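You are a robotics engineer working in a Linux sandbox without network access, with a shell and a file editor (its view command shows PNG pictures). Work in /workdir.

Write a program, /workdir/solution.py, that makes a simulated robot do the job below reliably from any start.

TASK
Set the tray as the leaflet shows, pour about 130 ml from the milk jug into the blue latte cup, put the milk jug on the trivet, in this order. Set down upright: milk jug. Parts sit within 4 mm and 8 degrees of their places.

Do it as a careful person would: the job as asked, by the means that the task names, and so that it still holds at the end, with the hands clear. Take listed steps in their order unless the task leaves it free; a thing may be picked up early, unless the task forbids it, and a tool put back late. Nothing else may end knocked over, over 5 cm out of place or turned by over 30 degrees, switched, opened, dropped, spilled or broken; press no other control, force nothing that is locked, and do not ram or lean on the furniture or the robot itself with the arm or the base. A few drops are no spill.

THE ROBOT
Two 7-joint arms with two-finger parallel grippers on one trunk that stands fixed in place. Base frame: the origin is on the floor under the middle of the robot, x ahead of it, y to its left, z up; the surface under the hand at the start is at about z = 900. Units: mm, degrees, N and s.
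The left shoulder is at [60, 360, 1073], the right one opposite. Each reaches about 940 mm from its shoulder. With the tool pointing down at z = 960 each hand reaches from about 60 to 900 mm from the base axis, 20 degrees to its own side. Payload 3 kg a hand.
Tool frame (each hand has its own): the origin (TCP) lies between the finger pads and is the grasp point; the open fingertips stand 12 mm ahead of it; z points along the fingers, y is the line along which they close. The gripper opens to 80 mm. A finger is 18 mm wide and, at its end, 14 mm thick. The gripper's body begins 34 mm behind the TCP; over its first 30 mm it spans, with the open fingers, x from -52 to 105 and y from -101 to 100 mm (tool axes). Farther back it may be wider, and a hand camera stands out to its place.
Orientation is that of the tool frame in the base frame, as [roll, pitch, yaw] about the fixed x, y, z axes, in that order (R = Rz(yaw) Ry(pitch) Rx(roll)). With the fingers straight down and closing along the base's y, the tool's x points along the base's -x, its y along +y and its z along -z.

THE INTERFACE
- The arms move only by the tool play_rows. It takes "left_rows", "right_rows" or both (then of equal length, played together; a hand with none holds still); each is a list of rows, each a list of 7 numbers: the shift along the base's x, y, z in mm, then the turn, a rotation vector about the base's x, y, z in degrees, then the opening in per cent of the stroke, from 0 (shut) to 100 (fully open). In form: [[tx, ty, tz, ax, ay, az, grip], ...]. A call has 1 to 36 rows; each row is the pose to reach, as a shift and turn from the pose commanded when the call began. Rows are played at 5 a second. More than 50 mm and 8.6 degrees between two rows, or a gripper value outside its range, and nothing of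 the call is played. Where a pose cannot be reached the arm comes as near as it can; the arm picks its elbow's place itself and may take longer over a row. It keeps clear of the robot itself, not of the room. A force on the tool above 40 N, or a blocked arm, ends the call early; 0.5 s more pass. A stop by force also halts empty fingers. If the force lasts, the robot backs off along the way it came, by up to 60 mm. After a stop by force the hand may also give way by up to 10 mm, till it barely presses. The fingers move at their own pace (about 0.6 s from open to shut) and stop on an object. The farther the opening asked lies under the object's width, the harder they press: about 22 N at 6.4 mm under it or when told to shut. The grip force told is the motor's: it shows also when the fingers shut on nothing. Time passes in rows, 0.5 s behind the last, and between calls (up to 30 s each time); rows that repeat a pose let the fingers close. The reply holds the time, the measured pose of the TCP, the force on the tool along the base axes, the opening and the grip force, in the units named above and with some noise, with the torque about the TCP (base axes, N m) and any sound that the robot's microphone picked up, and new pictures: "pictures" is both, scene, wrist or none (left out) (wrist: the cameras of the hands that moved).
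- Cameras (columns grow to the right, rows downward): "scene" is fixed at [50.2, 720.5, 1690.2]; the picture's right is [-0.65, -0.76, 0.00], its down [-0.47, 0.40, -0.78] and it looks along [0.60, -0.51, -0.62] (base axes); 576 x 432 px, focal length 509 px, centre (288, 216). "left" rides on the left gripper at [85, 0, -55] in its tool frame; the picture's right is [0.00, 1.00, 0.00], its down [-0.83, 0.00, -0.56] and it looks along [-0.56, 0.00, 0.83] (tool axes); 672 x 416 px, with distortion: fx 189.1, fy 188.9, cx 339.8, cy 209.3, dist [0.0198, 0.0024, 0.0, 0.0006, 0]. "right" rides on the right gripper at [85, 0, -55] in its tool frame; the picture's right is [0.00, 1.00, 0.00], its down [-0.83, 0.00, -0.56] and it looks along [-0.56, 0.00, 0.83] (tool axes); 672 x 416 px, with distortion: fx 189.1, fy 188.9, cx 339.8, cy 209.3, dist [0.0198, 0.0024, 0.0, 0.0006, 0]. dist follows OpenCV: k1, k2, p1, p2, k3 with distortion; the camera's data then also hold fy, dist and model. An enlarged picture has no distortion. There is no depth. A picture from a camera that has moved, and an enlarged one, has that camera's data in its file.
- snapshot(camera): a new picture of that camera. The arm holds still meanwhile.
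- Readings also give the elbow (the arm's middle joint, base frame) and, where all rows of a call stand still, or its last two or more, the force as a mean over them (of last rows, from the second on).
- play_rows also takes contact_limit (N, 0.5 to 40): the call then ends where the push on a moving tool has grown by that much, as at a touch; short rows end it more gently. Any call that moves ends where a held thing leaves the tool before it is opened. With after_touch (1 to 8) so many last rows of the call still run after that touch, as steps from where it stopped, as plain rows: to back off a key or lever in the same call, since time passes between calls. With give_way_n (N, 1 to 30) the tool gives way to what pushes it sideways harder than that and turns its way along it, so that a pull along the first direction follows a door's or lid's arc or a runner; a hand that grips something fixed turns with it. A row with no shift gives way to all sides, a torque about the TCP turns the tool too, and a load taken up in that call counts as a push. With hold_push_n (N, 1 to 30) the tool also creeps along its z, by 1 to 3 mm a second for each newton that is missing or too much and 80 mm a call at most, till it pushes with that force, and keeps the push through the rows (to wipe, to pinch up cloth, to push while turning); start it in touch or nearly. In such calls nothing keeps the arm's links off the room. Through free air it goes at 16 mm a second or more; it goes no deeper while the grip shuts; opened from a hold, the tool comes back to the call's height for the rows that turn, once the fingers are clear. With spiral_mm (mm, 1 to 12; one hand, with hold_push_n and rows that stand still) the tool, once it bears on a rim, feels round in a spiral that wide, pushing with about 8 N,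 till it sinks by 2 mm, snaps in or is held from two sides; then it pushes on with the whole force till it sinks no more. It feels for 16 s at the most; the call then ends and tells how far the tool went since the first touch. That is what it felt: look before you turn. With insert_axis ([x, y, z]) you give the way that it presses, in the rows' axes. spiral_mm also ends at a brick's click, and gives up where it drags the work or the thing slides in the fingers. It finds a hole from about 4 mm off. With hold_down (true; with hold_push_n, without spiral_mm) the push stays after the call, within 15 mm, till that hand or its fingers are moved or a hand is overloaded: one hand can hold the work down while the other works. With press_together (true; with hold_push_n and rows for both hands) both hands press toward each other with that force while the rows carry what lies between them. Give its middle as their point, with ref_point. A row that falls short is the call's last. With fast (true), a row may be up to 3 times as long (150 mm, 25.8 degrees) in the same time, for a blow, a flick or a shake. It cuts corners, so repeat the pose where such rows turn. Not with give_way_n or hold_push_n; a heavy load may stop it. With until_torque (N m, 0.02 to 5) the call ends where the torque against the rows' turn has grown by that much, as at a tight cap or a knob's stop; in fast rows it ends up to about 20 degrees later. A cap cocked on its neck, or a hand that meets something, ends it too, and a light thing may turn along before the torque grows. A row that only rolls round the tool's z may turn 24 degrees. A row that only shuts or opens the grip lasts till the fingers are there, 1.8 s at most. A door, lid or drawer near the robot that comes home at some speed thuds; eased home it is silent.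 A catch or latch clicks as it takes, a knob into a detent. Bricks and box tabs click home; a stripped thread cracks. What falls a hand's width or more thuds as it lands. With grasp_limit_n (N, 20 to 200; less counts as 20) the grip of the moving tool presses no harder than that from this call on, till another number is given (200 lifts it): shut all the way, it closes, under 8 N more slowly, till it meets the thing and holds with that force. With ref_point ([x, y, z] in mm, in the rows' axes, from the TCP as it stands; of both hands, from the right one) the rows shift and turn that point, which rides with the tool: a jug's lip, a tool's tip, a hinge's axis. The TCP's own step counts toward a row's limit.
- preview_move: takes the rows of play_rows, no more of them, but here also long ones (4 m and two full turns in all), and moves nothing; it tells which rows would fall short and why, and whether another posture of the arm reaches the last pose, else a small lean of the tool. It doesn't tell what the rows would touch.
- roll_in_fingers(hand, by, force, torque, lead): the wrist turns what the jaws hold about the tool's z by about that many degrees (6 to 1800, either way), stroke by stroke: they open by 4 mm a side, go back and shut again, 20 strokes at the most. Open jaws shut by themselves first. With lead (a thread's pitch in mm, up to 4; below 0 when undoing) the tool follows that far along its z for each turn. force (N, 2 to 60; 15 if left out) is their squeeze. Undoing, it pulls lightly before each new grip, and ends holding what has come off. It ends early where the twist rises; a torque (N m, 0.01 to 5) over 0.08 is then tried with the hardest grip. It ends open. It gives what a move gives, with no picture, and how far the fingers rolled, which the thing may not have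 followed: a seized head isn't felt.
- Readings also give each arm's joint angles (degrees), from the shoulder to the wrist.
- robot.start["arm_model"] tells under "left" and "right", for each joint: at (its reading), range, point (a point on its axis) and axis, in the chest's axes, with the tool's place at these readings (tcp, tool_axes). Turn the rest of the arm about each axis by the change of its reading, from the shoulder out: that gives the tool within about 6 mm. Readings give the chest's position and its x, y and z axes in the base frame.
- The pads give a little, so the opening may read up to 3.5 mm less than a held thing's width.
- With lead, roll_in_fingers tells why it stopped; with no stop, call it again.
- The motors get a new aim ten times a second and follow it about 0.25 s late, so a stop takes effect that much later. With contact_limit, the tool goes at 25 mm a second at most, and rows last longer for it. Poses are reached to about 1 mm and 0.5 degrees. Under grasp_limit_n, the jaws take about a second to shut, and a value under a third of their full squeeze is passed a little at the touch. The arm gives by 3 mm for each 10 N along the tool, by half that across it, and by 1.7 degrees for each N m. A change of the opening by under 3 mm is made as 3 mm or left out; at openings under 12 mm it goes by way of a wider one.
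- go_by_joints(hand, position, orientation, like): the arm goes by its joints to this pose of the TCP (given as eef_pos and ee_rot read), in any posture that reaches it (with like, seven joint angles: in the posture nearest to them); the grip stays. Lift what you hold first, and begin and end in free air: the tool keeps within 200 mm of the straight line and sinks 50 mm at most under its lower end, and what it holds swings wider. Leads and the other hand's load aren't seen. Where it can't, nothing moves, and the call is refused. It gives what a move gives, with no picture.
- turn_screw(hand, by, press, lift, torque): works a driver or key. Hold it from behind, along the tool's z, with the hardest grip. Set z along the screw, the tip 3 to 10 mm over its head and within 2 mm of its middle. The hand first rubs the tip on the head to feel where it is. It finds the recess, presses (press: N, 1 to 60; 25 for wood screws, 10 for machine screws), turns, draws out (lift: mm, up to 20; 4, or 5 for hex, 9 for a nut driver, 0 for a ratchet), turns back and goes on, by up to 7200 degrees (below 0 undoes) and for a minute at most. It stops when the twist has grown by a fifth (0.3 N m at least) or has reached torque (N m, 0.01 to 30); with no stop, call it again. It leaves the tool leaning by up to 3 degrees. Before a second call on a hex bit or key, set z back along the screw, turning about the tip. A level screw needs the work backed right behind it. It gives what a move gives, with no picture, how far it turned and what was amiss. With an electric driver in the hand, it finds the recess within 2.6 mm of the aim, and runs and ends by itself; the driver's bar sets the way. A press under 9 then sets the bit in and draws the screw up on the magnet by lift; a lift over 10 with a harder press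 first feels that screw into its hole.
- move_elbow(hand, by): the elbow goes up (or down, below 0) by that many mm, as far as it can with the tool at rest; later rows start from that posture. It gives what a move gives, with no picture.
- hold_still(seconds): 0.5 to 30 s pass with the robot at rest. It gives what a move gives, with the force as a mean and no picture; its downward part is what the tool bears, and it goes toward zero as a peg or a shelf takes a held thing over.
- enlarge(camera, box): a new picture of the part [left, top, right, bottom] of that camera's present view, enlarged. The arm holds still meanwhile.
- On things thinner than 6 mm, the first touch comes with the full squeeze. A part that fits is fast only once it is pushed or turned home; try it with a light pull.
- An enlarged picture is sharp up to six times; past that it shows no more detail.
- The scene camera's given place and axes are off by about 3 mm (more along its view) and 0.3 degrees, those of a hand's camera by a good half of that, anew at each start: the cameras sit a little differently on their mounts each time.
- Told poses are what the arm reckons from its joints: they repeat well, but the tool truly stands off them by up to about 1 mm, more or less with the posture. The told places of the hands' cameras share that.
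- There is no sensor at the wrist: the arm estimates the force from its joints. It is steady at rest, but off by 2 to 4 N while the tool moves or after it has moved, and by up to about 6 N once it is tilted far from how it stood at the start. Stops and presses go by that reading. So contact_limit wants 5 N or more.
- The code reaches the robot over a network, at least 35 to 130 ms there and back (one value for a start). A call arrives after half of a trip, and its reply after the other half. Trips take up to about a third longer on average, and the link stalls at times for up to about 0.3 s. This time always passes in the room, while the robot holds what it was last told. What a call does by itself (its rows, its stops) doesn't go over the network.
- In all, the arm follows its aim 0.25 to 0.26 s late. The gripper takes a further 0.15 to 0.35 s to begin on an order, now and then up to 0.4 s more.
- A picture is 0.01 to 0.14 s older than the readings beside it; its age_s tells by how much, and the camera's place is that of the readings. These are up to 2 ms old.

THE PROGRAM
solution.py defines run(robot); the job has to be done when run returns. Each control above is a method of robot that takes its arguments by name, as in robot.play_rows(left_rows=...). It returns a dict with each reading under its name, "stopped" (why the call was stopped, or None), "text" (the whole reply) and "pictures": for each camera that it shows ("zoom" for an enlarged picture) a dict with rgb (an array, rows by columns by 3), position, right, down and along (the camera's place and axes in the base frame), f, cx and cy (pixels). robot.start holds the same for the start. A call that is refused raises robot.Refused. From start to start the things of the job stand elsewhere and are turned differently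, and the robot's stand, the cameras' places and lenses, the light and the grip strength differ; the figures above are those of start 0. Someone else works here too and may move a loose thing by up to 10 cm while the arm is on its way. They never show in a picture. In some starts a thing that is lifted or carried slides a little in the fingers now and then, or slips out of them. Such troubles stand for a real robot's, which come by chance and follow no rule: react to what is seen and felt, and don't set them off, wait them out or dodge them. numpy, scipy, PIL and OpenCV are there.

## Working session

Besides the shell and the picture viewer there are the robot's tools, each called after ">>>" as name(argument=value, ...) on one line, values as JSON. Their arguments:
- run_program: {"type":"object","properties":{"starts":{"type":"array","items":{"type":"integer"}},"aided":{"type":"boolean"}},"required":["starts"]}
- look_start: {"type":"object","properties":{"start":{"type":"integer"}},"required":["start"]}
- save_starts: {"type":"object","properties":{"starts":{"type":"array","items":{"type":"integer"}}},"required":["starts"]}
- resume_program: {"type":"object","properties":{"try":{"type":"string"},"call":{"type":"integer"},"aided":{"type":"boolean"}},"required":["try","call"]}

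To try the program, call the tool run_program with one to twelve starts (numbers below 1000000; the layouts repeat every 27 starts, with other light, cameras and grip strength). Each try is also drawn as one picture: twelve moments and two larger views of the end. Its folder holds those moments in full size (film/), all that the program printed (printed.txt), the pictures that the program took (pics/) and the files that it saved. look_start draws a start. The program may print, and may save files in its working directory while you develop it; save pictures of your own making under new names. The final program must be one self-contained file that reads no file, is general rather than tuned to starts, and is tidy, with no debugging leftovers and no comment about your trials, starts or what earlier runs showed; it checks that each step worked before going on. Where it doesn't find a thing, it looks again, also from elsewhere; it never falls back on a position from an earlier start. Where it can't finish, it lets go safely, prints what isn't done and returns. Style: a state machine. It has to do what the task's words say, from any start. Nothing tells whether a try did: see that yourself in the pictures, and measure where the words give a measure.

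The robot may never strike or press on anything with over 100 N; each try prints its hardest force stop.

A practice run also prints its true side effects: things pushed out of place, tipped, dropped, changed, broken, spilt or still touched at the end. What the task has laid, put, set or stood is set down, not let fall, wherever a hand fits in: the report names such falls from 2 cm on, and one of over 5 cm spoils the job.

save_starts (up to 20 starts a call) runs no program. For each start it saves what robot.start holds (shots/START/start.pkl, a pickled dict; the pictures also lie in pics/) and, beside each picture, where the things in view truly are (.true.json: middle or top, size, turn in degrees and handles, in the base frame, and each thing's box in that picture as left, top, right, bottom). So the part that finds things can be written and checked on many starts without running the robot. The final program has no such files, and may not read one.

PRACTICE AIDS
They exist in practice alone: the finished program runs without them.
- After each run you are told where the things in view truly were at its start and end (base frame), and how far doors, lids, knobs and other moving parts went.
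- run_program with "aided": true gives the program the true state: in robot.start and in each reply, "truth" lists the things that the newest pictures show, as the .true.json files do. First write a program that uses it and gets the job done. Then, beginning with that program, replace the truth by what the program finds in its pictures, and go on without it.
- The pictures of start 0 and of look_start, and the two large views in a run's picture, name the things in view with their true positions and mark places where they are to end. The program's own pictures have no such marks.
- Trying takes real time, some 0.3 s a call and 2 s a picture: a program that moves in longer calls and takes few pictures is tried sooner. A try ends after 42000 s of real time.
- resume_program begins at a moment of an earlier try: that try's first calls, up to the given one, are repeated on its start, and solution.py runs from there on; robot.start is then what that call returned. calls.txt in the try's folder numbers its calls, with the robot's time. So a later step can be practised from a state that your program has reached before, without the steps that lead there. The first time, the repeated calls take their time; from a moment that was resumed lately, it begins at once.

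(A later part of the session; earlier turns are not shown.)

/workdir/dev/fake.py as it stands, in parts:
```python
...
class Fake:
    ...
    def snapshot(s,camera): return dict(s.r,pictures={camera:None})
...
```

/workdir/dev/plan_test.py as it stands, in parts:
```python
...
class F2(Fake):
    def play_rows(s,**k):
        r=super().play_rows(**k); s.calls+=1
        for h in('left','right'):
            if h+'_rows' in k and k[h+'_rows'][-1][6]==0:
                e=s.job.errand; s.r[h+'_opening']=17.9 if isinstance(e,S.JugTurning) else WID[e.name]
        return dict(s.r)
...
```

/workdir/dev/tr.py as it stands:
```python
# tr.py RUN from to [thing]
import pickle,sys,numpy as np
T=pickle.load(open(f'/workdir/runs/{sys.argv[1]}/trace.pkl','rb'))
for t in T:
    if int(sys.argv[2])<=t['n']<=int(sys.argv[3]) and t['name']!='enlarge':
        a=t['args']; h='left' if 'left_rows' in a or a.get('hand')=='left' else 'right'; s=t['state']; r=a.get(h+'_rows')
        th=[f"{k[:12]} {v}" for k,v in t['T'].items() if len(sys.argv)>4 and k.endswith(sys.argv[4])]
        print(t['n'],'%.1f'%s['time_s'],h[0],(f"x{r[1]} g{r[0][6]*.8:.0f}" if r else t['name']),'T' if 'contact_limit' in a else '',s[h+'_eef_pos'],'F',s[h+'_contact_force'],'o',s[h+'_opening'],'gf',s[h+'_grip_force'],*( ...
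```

View /workdir/tmp/a.png

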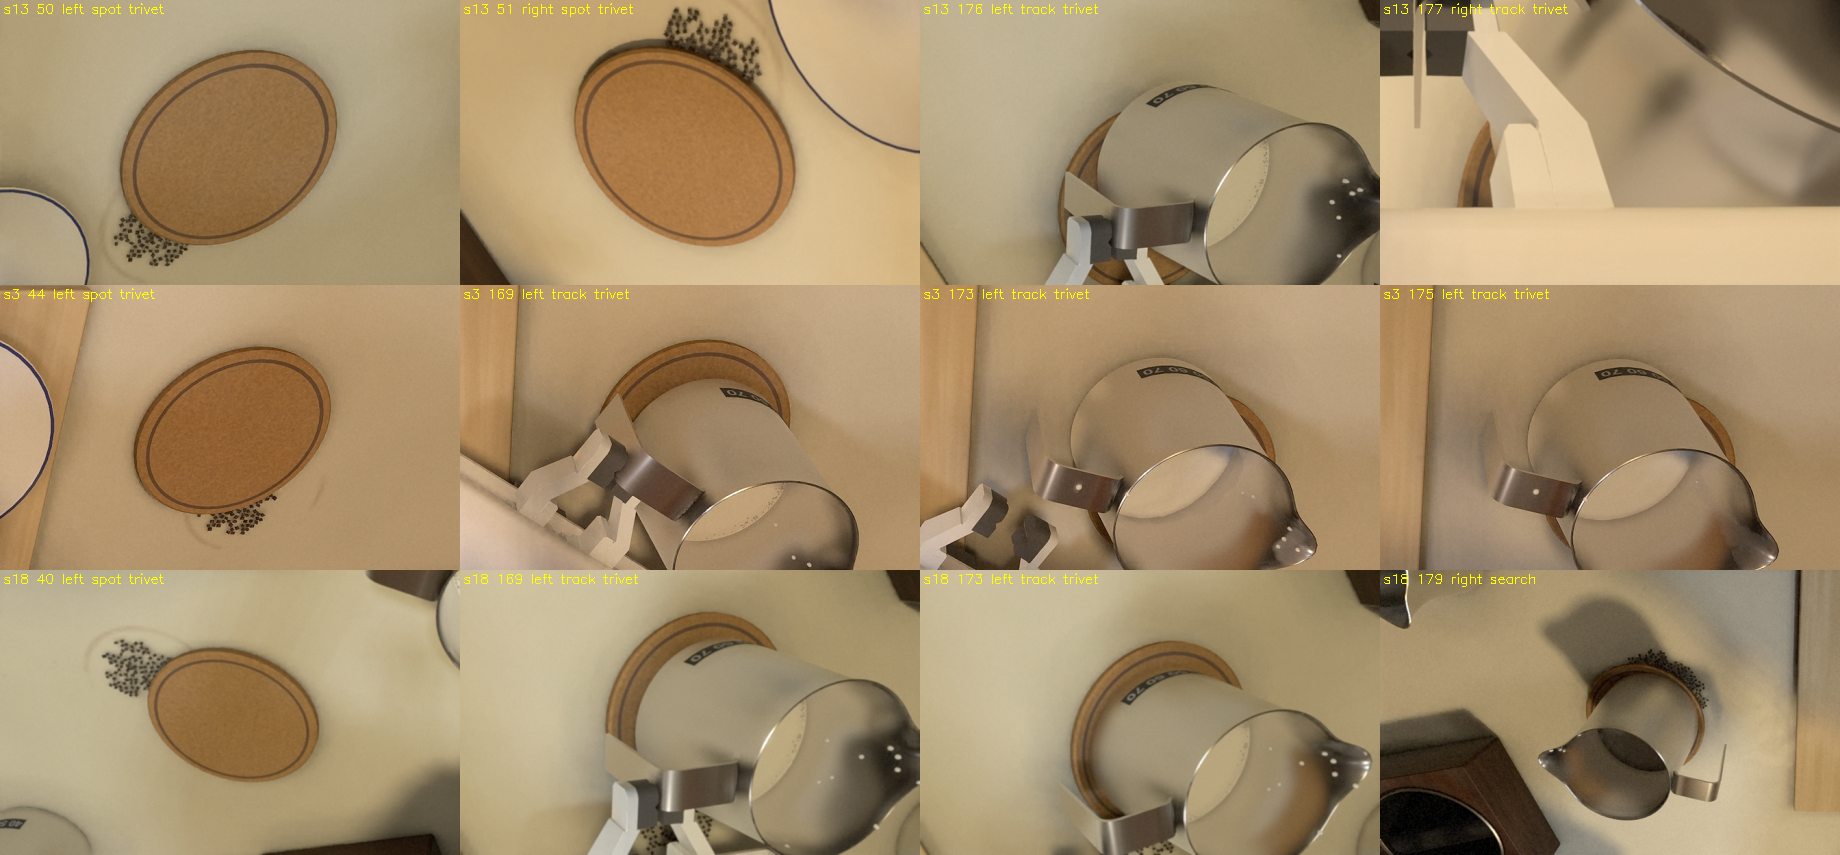

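```bash
cd /workdir; export OMP_NUM_THREADS=1 OPENBLAS_NUM_THREADS=1; ls runs/018_start13/film | paste -s; for a in "5 405 420" "3 378 385" "18 384 389"; do set -- $a; python3 dev/tr.py 018_start$1 $2 $3 jug | cut -c1-150; done; grep -h WEIGH runs/018_*/dev.txt | sed 's/.*WEIGH//' | cut -c1-330; grep -h "level" runs/018_start*/dev.txt | awk '{print $5,$7,$9,$11}' | paste -s -d'|' | fold -w 200
```

```text
00_0s.png	01_35s.png	02_65s.png	03_89s.png	04_119s.png	05_154s.png	06_205s.png	07_257s.png	08_320s.png	09_401s.png	10_508s.png	11_612s.png
415 574.7 r x20 g16  [741.2, -111.6, 1263.2] F [-1.1, 0.9, -2.3] o 15.8 gf 0.1 milk jug ([898.0, 15.0, 963.0], 150.0, 0) 
416 577.6 l x11 g28  [740.1, 131.8, 1265.4] F [-0.9, 1.0, 0.5] o 27.8 gf 0.1 milk jug ([898.0, 15.0, 963.0], 150.0, 0) 
419 584.1 l x20 g28  [330.2, 400.1, 1269.8] F [0.7, 0.0, -2.0] o 27.8 gf 0.1 milk jug ([898.0, 15.0, 963.0], 150.0, 0) 
420 584.9 l go_by_joints  [330.5, 400.0, 1269.8] F [0.5, -0.2, -2.1] o 27.8 gf 0.2 milk jug ([898.0, 15.0, 963.0], 150.0, 0) 
380 518.5 r x2 g0  [677.7, -42.8, 1003.8] F [0.7, -1.4, -4.0] o 2.9 gf 35.8 milk jug ([738.0, -69.0, 970.0], 148.0, 0) 
381 519.2 r x1 g0  [677.8, -41.5, 1005.6] F [0.0, -1.7, -3.4] o 2.9 gf 36.1 milk jug ([738.0, -68.0, 972.0], 148.0, 0) 
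382 520.7 r x2 g0 T [678.4, -42.4, 996.6] F [0.5, -2.8, -0.3] o 2.9 gf 35.8 milk jug ([739.0, -69.0, 964.0], 148.0, 0) row 2 (right hand): the force o
383 522.3 r x3 g16  [677.7, -42.3, 995.8] F [1.5, -2.1, 0.1] o 15.7 gf 0.0 milk jug ([741.0, -72.0, 965.0], 150.0, 4) 
384 523.7 r x4 g16  [654.0, -80.8, 997.6] F [1.6, -0.7, 1.0] o 15.7 gf 0.0 milk jug ([732.0, -65.0, 963.0], 166.0, 2) 
385 525.6 r x2 g0  [783.5, -41.2, 1006.4] F [1.3, -1.6, -0.1] o 2.9 gf 25.6 milk jug ([845.0, -62.0, 971.0], 152.0, 1) 
386 527.0 r x2 g0 T [783.7, -40.8, 997.5] F [1.9, -1.3, 2.8] o 2.9 gf 25.0 milk jug ([846.0, -63.0, 963.0], 151.0, 0) row 2 (right hand): the force on
387 528.6 r x3 g16  [783.6, -40.9, 997.4] F [1.3, 0.4, 1.6] o 15.8 gf 0.0 milk jug ([846.0, -63.0, 963.0], 152.0, 0) 
388 530.0 r x4 g16  [762.2, -81.1, 997.1] F [3.3, -0.3, 2.5] o 15.8 gf 0.1 milk jug ([837.0, -78.0, 963.0], 164.0, 0) 
 ([-1.8, 1.0, -0.3], [-0.51, 0.5, -0.13]) ([-0.4, 1.4, -0.9], [-0.46, 0.59, -0.16]) ([-1.2, 1.0, -0.6], [-0.43, 0.55, -0.04]) ([-1.0, 1.2, -0.6], [-0.42, 0.61, -0.16]) mean [-1.1, 1.15, -0.6] [-0.455, 0.562, -0.122]
 ([-2.0, 1.3, 2.3], [-0.58, 0.52, 0.12]) ([-2.5, 0.6, -1.0], [-0.38, 0.54, -0.36]) ([-2.2, 0.4, 1.7], [-0.55, 0.51, 0.0]) ([-1.8, 0.7, -0.5], [-0.28, 0.47, -0.1]) mean [-2.12, 0.75, 0.62] [-0.448, 0.51, -0.085]
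 ([0.9, -0.9, -2.5], [-0.21, 0.26, 0.44]) ([2.3, -1.0, -4.0], [-0.05, 0.25, 0.4]) ([1.9, -0.4, -1.6], [-0.37, 0.23, 0.46]) ([2.9, -0.9, -4.9], [-0.03, 0.3, 0.42]) mean [2.0, -0.8, -3.25] [-0.165, 0.26, 0.43]
 ([3.0, -2.3, -0.8], [-0.27, 0.01, 0.42]) ([1.9, -1.9, -1.7], [-0.16, 0.05, 0.12]) ([1.9, -0.3, -2.0], [-0.15, 0.24, 0.49]) ([0.7, -1.5, 0.4], [-0.34, 0.15, 0.02]) mean [1.88, -1.5, -1.02] [-0.23, 0.112, 0.262]
 ([0.3, -1.4, -2.9], [-0.16, 0.11, 0.39]) ([0.9, -1.3, -4.6], [0.06, 0.2, 0.43]) ([1.7, -1.1, -2.7], [-0.21, 0.16, 0.52]) ([0.4, -1.2, -4.7], [-0.04, 0.23, 0.43]) mean [0.82, -1.25, -3.72] [-0.088, 0.175, 0.442]
 ([-0.2, -0.4, -2.4], [-0.07, 0.03, 0.4]) ([1.0, -0.7, -3.3], [0.08, 0.0, 0.31]) ([1.3, -2.3, -1.9], [-0.13, 0.16, 0.44]) ([1.6, -0.7, -2.5], [-0.09, 0.06, 0.57]) mean [0.92, -1.02, -2.52] [-0.053, 0.062, 0.43]
 ([-0.2, 3.4, -6.3], [0.34, 0.72, 0.49]) ([-0.9, 3.4, -6.9], [0.31, 0.73, 0.14]) ([-2.1, 3.6, -6.1], [0.23, 0.65, 0.2]) ([-0.7, 3.1, -6.5], [0.4, 0.72, 0.01]) mean [-0.98, 3.38, -6.45] [0.32, 0.705, 0.21]
 ([-0.2, 1.4, -5.1], [0.32, 0.65, 0.37]) ([-0.9, 2.0, -5.4], [0.33, 0.66, -0.14]) ([0.0, 1.6, -5.4], [0.47, 0.55, 0.38]) ([-0.7, 4.0, -5.3], [0.29, 0.59, 0.11]) mean [-0.45, 2.25, -5.3] [0.353, 0.612, 0.18]
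21.73 0.452 0.0 4.1|21.73 0.423 0.0 34.1|21.64 0.443 -0.4 35.9|21.77 0.447 0.2 37.4|21.69 0.429 -0.2 39.4|22.90 0.147 5.6 41.2|22.42 0.300 3.3 42.7|22.34 0.303 2.9 44.6|22.18 0.318 2.2 46.2|23.61 0.43
1 9.0 48.0|23.76 0.391 9.7 49.6|24.52 0.331 13.4 51.4|26.75 0.351 24.4 53.1|28.58 0.376 33.6 54.3|30.96 0.346 45.8 55.4|34.06 0.375 62.0 56.9|36.15 0.377 73.2 57.8|38.55 0.382 86.3 58.6|40.55 0.413 97
.4 59.8|42.59 0.409 108.9 61.0|44.52 0.435 120.0 62.3|44.93 0.402 122.4 0.2|22.00 0.392 0.0 4.0|22.00 0.378 -0.0 33.8|22.00 0.381 -0.0 36.0|22.08 0.373 0.4 37.6|21.99 0.373 -0.0 39.3|21.95 0.384 -0.2 
41.1|22.00 0.368 0.0 42.8|20.11 0.211 -8.9 45.0|18.50 0.225 -16.4 46.6|23.98 0.104 9.5 48.4|27.25 0.195 25.7 49.8|27.87 0.190 28.8 50.9|31.34 0.175 46.5 52.7|33.35 0.250 57.0 53.1|34.91 0.234 65.3 54.
7|37.61 0.255 79.9 55.9|40.03 0.258 93.2 56.8|42.35 0.207 106.3 57.8|42.58 0.178 107.6 59.2|45.78 0.219 126.1 60.2|47.12 0.248 134.0 0.2|21.67 0.478 0.0 3.0|21.65 0.419 -0.1 33.9|21.66 0.419 -0.1 35.8
|21.68 0.414 0.0 37.7|21.62 0.408 -0.2 39.1|21.66 0.424 -0.1 41.3|21.70 0.416 0.1 42.9|21.69 0.409 0.1 44.9|21.72 0.406 0.3 46.4|21.72 0.384 0.3 48.3|22.56 0.208 4.2 50.2|24.89 0.140 15.5 51.8|27.03 0
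.132 26.1 52.9|29.09 0.150 36.5 54.8|31.11 0.081 46.9 55.6|34.15 0.147 62.8 57.0|37.62 0.164 81.5 58.0|38.97 0.123 88.9 58.5|41.15 0.298 101.1 59.9|43.12 0.263 112.2 61.3|45.53 0.264 126.2 0.4|21.91 0
.415 0.0 3.9|21.88 0.379 -0.1 34.1|21.91 0.375 -0.0 35.6|21.89 0.381 -0.1 37.8|22.01 0.372 0.5 39.2|22.00 0.381 0.4 41.3|21.92 0.380 0.0 42.8|20.31 0.235 -7.6 44.7|20.30 0.248 -7.7 46.6|20.37 0.260 -7
.3 48.2|18.67 0.314 -15.2 50.4|23.87 0.184 9.4 52.0|21.00 0.091 -4.3 53.3|27.35 0.123 26.6 55.1|28.02 0.140 29.9 55.4|30.31 0.174 41.6 57.0|33.17 0.189 56.4 58.2|35.95 0.198 71.3 59.0|37.72 0.235 80.9
 59.9|41.05 0.246 99.4 61.3|42.12 0.295 105.4 61.8|43.76 0.225 114.8 63.5|46.77 0.271 132.3 0.2
```

```bash
cd /workdir; cat > dev/x9.py <<'P'
def run(robot):
    def show(tag,r):
        tr=r.get('truth') or []; T={t['name']:t for t in (tr['things'] if isinstance(tr,dict) else tr)}
        print(tag,round(r['time_s'],1),r['right_eef_pos'],'F',r['right_contact_force'],'o',r['right_opening'],*[(n[:3],T[n]['centre'],T[n]['yaw'],T[n]['tilt']) for n in('milk jug','trivet') if n in T])
    def go(tag,d,g,n=1,**k): show(tag,robot.play_rows(right_rows=[[d[0]*(i+1)/n,d[1]*(i+1)/n,d[2]*(i+1)/n,0,0,0,g] for i in range(n)],**k))
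    for i in range(5): go('down',(0,0,-2),0,2)
    go('wait',(0,0,0),0,8)
    go('down',(0,0,-1.5),0,2)
    go('open4',(0,0,-1),10,3); go('wait',(0,0,0),10,4)
    go('open+down',(0,0,-7),20,4); go('wait',(0,0,0),20,8)
    go('back',(-12,-19,0),20,4); go('back',(-12,-19,0),20,4); go('wait',(0,0,0),20,25); go('wait',(0,0,0),20,25)
P
cp dev/x9.py solution.py
```

```text
(no output)
```

>>> resume_program(try="018_start3", call=381, aided=true)

```text
start 3: the program ran to its end; ended at 549 s after 15 calls; force stops 0; side effects: none; picture: runs/019_start3/film.png
truly, at the start (base frame, mm): serving board middle [485.0, 225.0, 908.0], turned -92.0 degrees; latte saucer middle [560.0, -66.0, 920.0], turned -90.0 degrees; blue latte cup middle [666.0, 290.0, 932.0], turned 104.0 degrees; biscuit dish middle [596.0, -301.0, 918.0], turned -113.0 degrees; sugar dish middle [652.0, -205.0, 915.0], turned -84.0 degrees; almond biscuit middle [466.0, -304.0, 915.0], turned -118.0 degrees; sugar lump middle [461.0, -206.0, 918.0], turned 119.0 degrees; latte spoon middle [440.0, -97.0, 923.0], turned -90.0 degrees; milk jug middle [666.0, 127.0, 955.0], turned -113.0 degrees; trivet middle [747.0, -74.0, 904.0], turned -46.0 degrees; dose dial middle [793.0, 281.0, 1176.0], turned to 60.0 degrees (shut 0.0, open 60.0); power button middle [802.0, 324.0, 1192.0], slid to -0.0 (shut 0.0, open 2.0); program button middle [799.0, 236.0, 1180.0], slid to -0.0 (shut 0.0, open 2.0); grind button middle [796.0, 324.0, 1168.0], slid to -0.0 (shut 0.0, open 2.0); one-cup button middle [799.0, 205.0, 1180.0], slid to -0.0 (shut 0.0, open 2.0); two-cup button middle [799.0, 174.0, 1180.0], slid to -0.0 (shut 0.0, open 2.0)
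truly, at the end (base frame, mm): serving board middle [485.0, 225.0, 908.0], turned -92.0 degrees; latte saucer middle [488.0, 303.0, 921.0], turned -44.0 degrees; blue latte cup middle [490.0, 320.0, 951.0], turned 88.0 degrees; biscuit dish middle [519.0, 177.0, 922.0], turned -7.0 degrees; sugar dish middle [516.0, 103.0, 920.0], turned -11.0 degrees; almond biscuit middle [518.0, 177.0, 929.0], turned -72.0 degrees; sugar lump middle [516.0, 105.0, 927.0], turned 179.0 degrees; latte spoon middle [431.0, 148.0, 915.0], turned -92.0 degrees; milk jug middle [755.0, -92.0, 963.0], turned 141.0 degrees; trivet middle [755.0, -129.0, 905.0], turned -60.0 degrees; crockery board middle [522.0, -138.0, 909.0], turned -90.0 degrees; two-cup button middle [799.0, 174.0, 1180.0], slid to -0.0 (shut 0.0, open 2.0); one-cup button middle [799.0, 205.0, 1180.0], slid to -0.0 (shut 0.0, open 2.0); steam dial middle [868.0, 124.0, 1185.0], turned to 0.0 degrees (shut 0.0, open 60.0); steam wand middle [807.0, 153.0, 1097.0], turned to -0.0 degrees (shut 0.0, open 45.0); program button middle [799.0, 236.0, 1180.0], slid to -0.0 (shut 0.0, open 2.0)
truly, parts that move: dose dial turns from 0 (shut) to 60 (open) degrees: 60 at the start, 60 to 60 on the way, 60 at the end; power button slides from 0 (shut) to 2 (open) mm: -0 at the start, -0 to -0 on the way, -0 at the end; program button slides from 0 (shut) to 2 (open) mm: -0 at the start, -0 to -0 on the way, -0 at the end; grind button slides from 0 (shut) to 2 (open) mm: -0 at the start, -0 to -0 on the way, -0 at the end; one-cup button slides from 0 (shut) to 2 (open) mm: -0 at the start, -0 to -0 on the way, -0 at the end; two-cup button slides from 0 (shut) to 2 (open) mm: -0 at the start, -0 to -0 on the way, -0 at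 the end; steam wand turns from 0 (shut) to 45 (open) degrees: -0 at the start, -0 to -0 on the way, -0 at the end; steam dial turns from 0 (shut) to 60 (open) degrees: 0 at the start, 0 to 0 on the way, 0 at the end
down 520.2 [677.7, -41.6, 1003.0] F [0.3, -2.3, -3.5] o 2.9 ('mil', [738.0, -68.0, 969.0], 148.0, 0) ('tri', [747.0, -74.0, 904.0], -46.0, 0)
down 521.2 [677.8, -41.9, 1000.9] F [0.4, -1.9, -2.4] o 2.9 ('mil', [738.0, -68.0, 967.0], 148.0, 0) ('tri', [747.0, -74.0, 904.0], -46.0, 0)
down 522.2 [677.8, -41.7, 999.4] F [1.2, -1.8, -2.3] o 2.9 ('mil', [738.0, -68.0, 966.0], 148.0, 0) ('tri', [748.0, -74.0, 905.0], -46.0, 2)
down 523.2 [678.1, -41.6, 997.8] F [1.0, -1.7, -0.9] o 2.9 ('mil', [738.0, -68.0, 964.0], 148.0, 0) ('tri', [748.0, -74.0, 905.0], -46.0, 1)
down 524.2 [677.6, -41.6, 996.4] F [0.2, -1.4, 1.8] o 2.9 ('mil', [738.0, -68.0, 964.0], 148.0, 0) ('tri', [748.0, -74.0, 904.0], -46.0, 1)
wait 526.4 [677.6, -41.7, 996.2] F [0.0, -1.3, 2.0] o 2.9 ('mil', [738.0, -68.0, 963.0], 148.0, 0) ('tri', [748.0, -74.0, 904.0], -46.0, 0)
down 527.5 [677.5, -41.6, 996.0] F [-0.6, -1.9, 5.9] o 2.9 ('mil', [738.0, -68.0, 963.0], 148.0, 1) ('tri', [748.0, -74.0, 905.0], -46.0, 1)
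open4 530.1 [678.1, -41.7, 993.6] F [1.3, -1.4, 1.8] o 7.7 ('mil', [739.0, -71.0, 964.0], 147.0, 1) ('tri', [749.0, -78.0, 905.0], -47.0, 1)
wait 531.5 [678.1, -41.6, 993.6] F [1.3, -1.3, 1.9] o 7.7 ('mil', [739.0, -71.0, 964.0], 147.0, 1) ('tri', [749.0, -78.0, 905.0], -47.0, 1)
open+down 532.9 [678.1, -41.5, 985.9] F [2.2, -2.1, 0.8] o 15.7 ('mil', [739.0, -71.0, 964.0], 147.0, 1) ('tri', [750.0, -78.0, 905.0], -46.0, 1)
wait 535.1 [678.1, -41.5, 986.0] F [2.0, -2.4, 1.2] o 15.7 ('mil', [742.0, -73.0, 964.0], 148.0, 1) ('tri', [752.0, -80.0, 905.0], -45.0, 1)
back 536.5 [665.6, -60.6, 986.1] F [1.0, -2.4, 1.4] o 15.7 ('mil', [743.0, -79.0, 963.0], 147.0, 1) ('tri', [753.0, -85.0, 905.0], -46.0, 1)
back 537.9 [653.6, -79.4, 985.9] F [1.8, -1.0, 1.2] o 15.7 ('mil', [754.0, -91.0, 964.0], 141.0, 2) ('tri', [755.0, -128.0, 906.0], -60.0, 2)
wait 543.5 [653.7, -79.4, 985.9] F [1.8, -1.1, 1.1] o 15.7 ('mil', [755.0, -92.0, 963.0], 141.0, 2) ('tri', [755.0, -129.0, 905.0], -60.0, 2)
wait 549.1 [653.7, -79.4, 985.9] F [1.8, -1.0, 1.1] o 15.7 ('mil', [755.0, -92.0, 963.0], 141.0, 2) ('tri', [755.0, -129.0, 905.0], -60.0, 2)
```

```bash
cd /workdir; cat > dev/x9h.py <<'P'
import cv2
def tools(robot):
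    def show(tag,r):
        tr=r.get('truth') or []; T={t['name']:t for t in (tr['things'] if isinstance(tr,dict) else tr)}
        print(tag,round(r['time_s'],1),r['right_eef_pos'][2],'Fz',r['right_contact_force'][2],*[(n[:3],*map(int,T[n]['centre']),int(T[n]['yaw']),T[n]['tilt']) for n in('milk jug','trivet') if n in T])
    def go(tag,d,g,n=1,**k): show(tag,robot.play_rows(right_rows=[[d[0]*(i+1)/n,d[1]*(i+1)/n,d[2]*(i+1)/n,0,0,0,g] for i in range(n)],**k))
    return show,go
P
cat > dev/x9.py <<'P'
def run(robot):
    show,go=tools(robot)
    for i in range(3): go('down',(0,0,-2),0,2)
    for i in range(3): go('wait',(0,0,0),0,2)
    go('up',(0,0,30),0,4)
    for i in range(5): go('wait',(0,0,0),0,3)
    go('up',(0,0,100),0,6)
    for i in range(2): go('wait',(0,0,0),0,10)
    robot.snapshot(camera='left'); robot.snapshot(camera='right')
P
cat dev/x9h.py dev/x9.py > solution.py
```

```text
(no output)
```

>>> resume_program(try="018_start3", call=381, aided=true)

```text
start 3: the program ran to its end; ended at 540 s after 17 calls; force stops 0; side effects: milk jug is still touched; picture: runs/020_start3/film.png
truly, at the start (base frame, mm): serving board middle [485.0, 225.0, 908.0], turned -92.0 degrees; latte saucer middle [560.0, -66.0, 920.0], turned -90.0 degrees; blue latte cup middle [666.0, 290.0, 932.0], turned 104.0 degrees; biscuit dish middle [596.0, -301.0, 918.0], turned -113.0 degrees; sugar dish middle [652.0, -205.0, 915.0], turned -84.0 degrees; almond biscuit middle [466.0, -304.0, 915.0], turned -118.0 degrees; sugar lump middle [461.0, -206.0, 918.0], turned 119.0 degrees; latte spoon middle [440.0, -97.0, 923.0], turned -90.0 degrees; milk jug middle [666.0, 127.0, 955.0], turned -113.0 degrees; trivet middle [747.0, -74.0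, 904.0], turned -46.0 degrees; dose dial middle [793.0, 281.0, 1176.0], turned to 60.0 degrees (shut 0.0, open 60.0); power button middle [802.0, 324.0, 1192.0], slid to -0.0 (shut 0.0, open 2.0); program button middle [799.0, 236.0, 1180.0], slid to -0.0 (shut 0.0, open 2.0); grind button middle [796.0, 324.0, 1168.0], slid to -0.0 (shut 0.0, open 2.0); one-cup button middle [799.0, 205.0, 1180.0], slid to -0.0 (shut 0.0, open 2.0); two-cup button middle [799.0, 174.0, 1180.0], slid to -0.0 (shut 0.0, open 2.0)
truly, at the end (base frame, mm): serving board middle [485.0, 225.0, 908.0], turned -92.0 degrees; latte saucer middle [488.0, 303.0, 921.0], turned -44.0 degrees; blue latte cup middle [490.0, 320.0, 951.0], turned 88.0 degrees; biscuit dish middle [519.0, 177.0, 922.0], turned -7.0 degrees; sugar dish middle [516.0, 103.0, 920.0], turned -11.0 degrees; almond biscuit middle [518.0, 177.0, 929.0], turned -72.0 degrees; sugar lump middle [516.0, 105.0, 927.0], turned 179.0 degrees; latte spoon middle [431.0, 148.0, 915.0], turned -92.0 degrees; milk jug middle [738.0, -68.0, 1095.0], turned 148.0 degrees; trivet middle [747.0, -74.0, 906.0], turned -46.0 degrees; steam wand middle [807.0, 153.0, 1097.0], turned to -0.0 degrees (shut 0.0, open 45.0); two-cup button middle [799.0, 174.0, 1180.0], slid to -0.0 (shut 0.0, open 2.0); steam dial middle [868.0, 124.0, 1185.0], turned to 0.0 degrees (shut 0.0, open 60.0); one-cup button middle [799.0, 205.0, 1180.0], slid to -0.0 (shut 0.0, open 2.0); crockery board middle [522.0, -138.0, 909.0], turned -90.0 degrees; program button middle [799.0, 236.0, 1180.0], slid to -0.0 (shut 0.0, open 2.0)
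truly, parts that move: dose dial turns from 0 (shut) to 60 (open) degrees: 60 at the start, 60 to 60 on the way, 60 at the end; power button slides from 0 (shut) to 2 (open) mm: -0 at the start, -0 to -0 on the way, -0 at the end; program button slides from 0 (shut) to 2 (open) mm: -0 at the start, -0 to -0 on the way, -0 at the end; grind button slides from 0 (shut) to 2 (open) mm: -0 at the start, -0 to -0 on the way, -0 at the end; one-cup button slides from 0 (shut) to 2 (open) mm: -0 at the start, -0 to -0 on the way, -0 at the end; two-cup button slides from 0 (shut) to 2 (open) mm: -0 at the start, -0 to -0 on the way, -0 at the end; steam wand turns from 0 (shut) to 45 (open) degrees: -0 at the start, -0 to -0 on the way, -0 at the end; steam wand joint turns from 0 (shut) to 50 (open) degrees: -0 at the start, -0 to -0 on the way, -0 at the end
down 520.2 1003.0 Fz -3.5 ('mil', 738, -68, 969, 148, 0) ('tri', 747, -74, 904, -46, 0)
down 521.2 1000.9 Fz -2.4 ('mil', 738, -68, 967, 148, 0) ('tri', 747, -74, 904, -46, 0)
down 522.2 999.4 Fz -2.3 ('mil', 738, -68, 966, 148, 0) ('tri', 748, -74, 905, -46, 2)
wait 523.2 999.4 Fz -2.3 ('mil', 738, -68, 966, 148, 0) ('tri', 748, -74, 905, -46, 2)
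wait 524.2 999.4 Fz -2.2 ('mil', 738, -68, 966, 148, 0) ('tri', 747, -74, 905, -46, 2)
wait 525.2 999.4 Fz -2.1 ('mil', 738, -68, 966, 148, 0) ('tri', 747, -74, 905, -46, 2)
up 526.6 1029.6 Fz -2.9 ('mil', 738, -68, 996, 148, 0) ('tri', 747, -74, 906, -46, 2)
wait 527.8 1029.4 Fz -3.0 ('mil', 738, -68, 996, 148, 0) ('tri', 747, -74, 906, -46, 2)
wait 529.0 1029.5 Fz -2.9 ('mil', 738, -68, 996, 148, 0) ('tri', 747, -74, 906, -46, 2)
wait 530.2 1029.5 Fz -3.0 ('mil', 738, -68, 996, 148, 0) ('tri', 747, -74, 906, -46, 2)
wait 531.5 1029.5 Fz -2.9 ('mil', 738, -68, 996, 148, 0) ('tri', 747, -74, 906, -46, 2)
wait 532.7 1029.5 Fz -2.9 ('mil', 738, -68, 996, 148, 0) ('tri', 747, -74, 906, -46, 2)
up 534.5 1128.8 Fz -3.1 ('mil', 737, -68, 1095, 148, 1) ('tri', 747, -74, 906, -46, 2)
wait 537.1 1128.9 Fz -3.5 ('mil', 738, -68, 1095, 148, 1) ('tri', 747, -74, 906, -46, 2)
wait 539.7 1128.9 Fz -3.5 ('mil', 738, -68, 1095, 148, 1) ('tri', 747, -74, 906, -46, 2)
```

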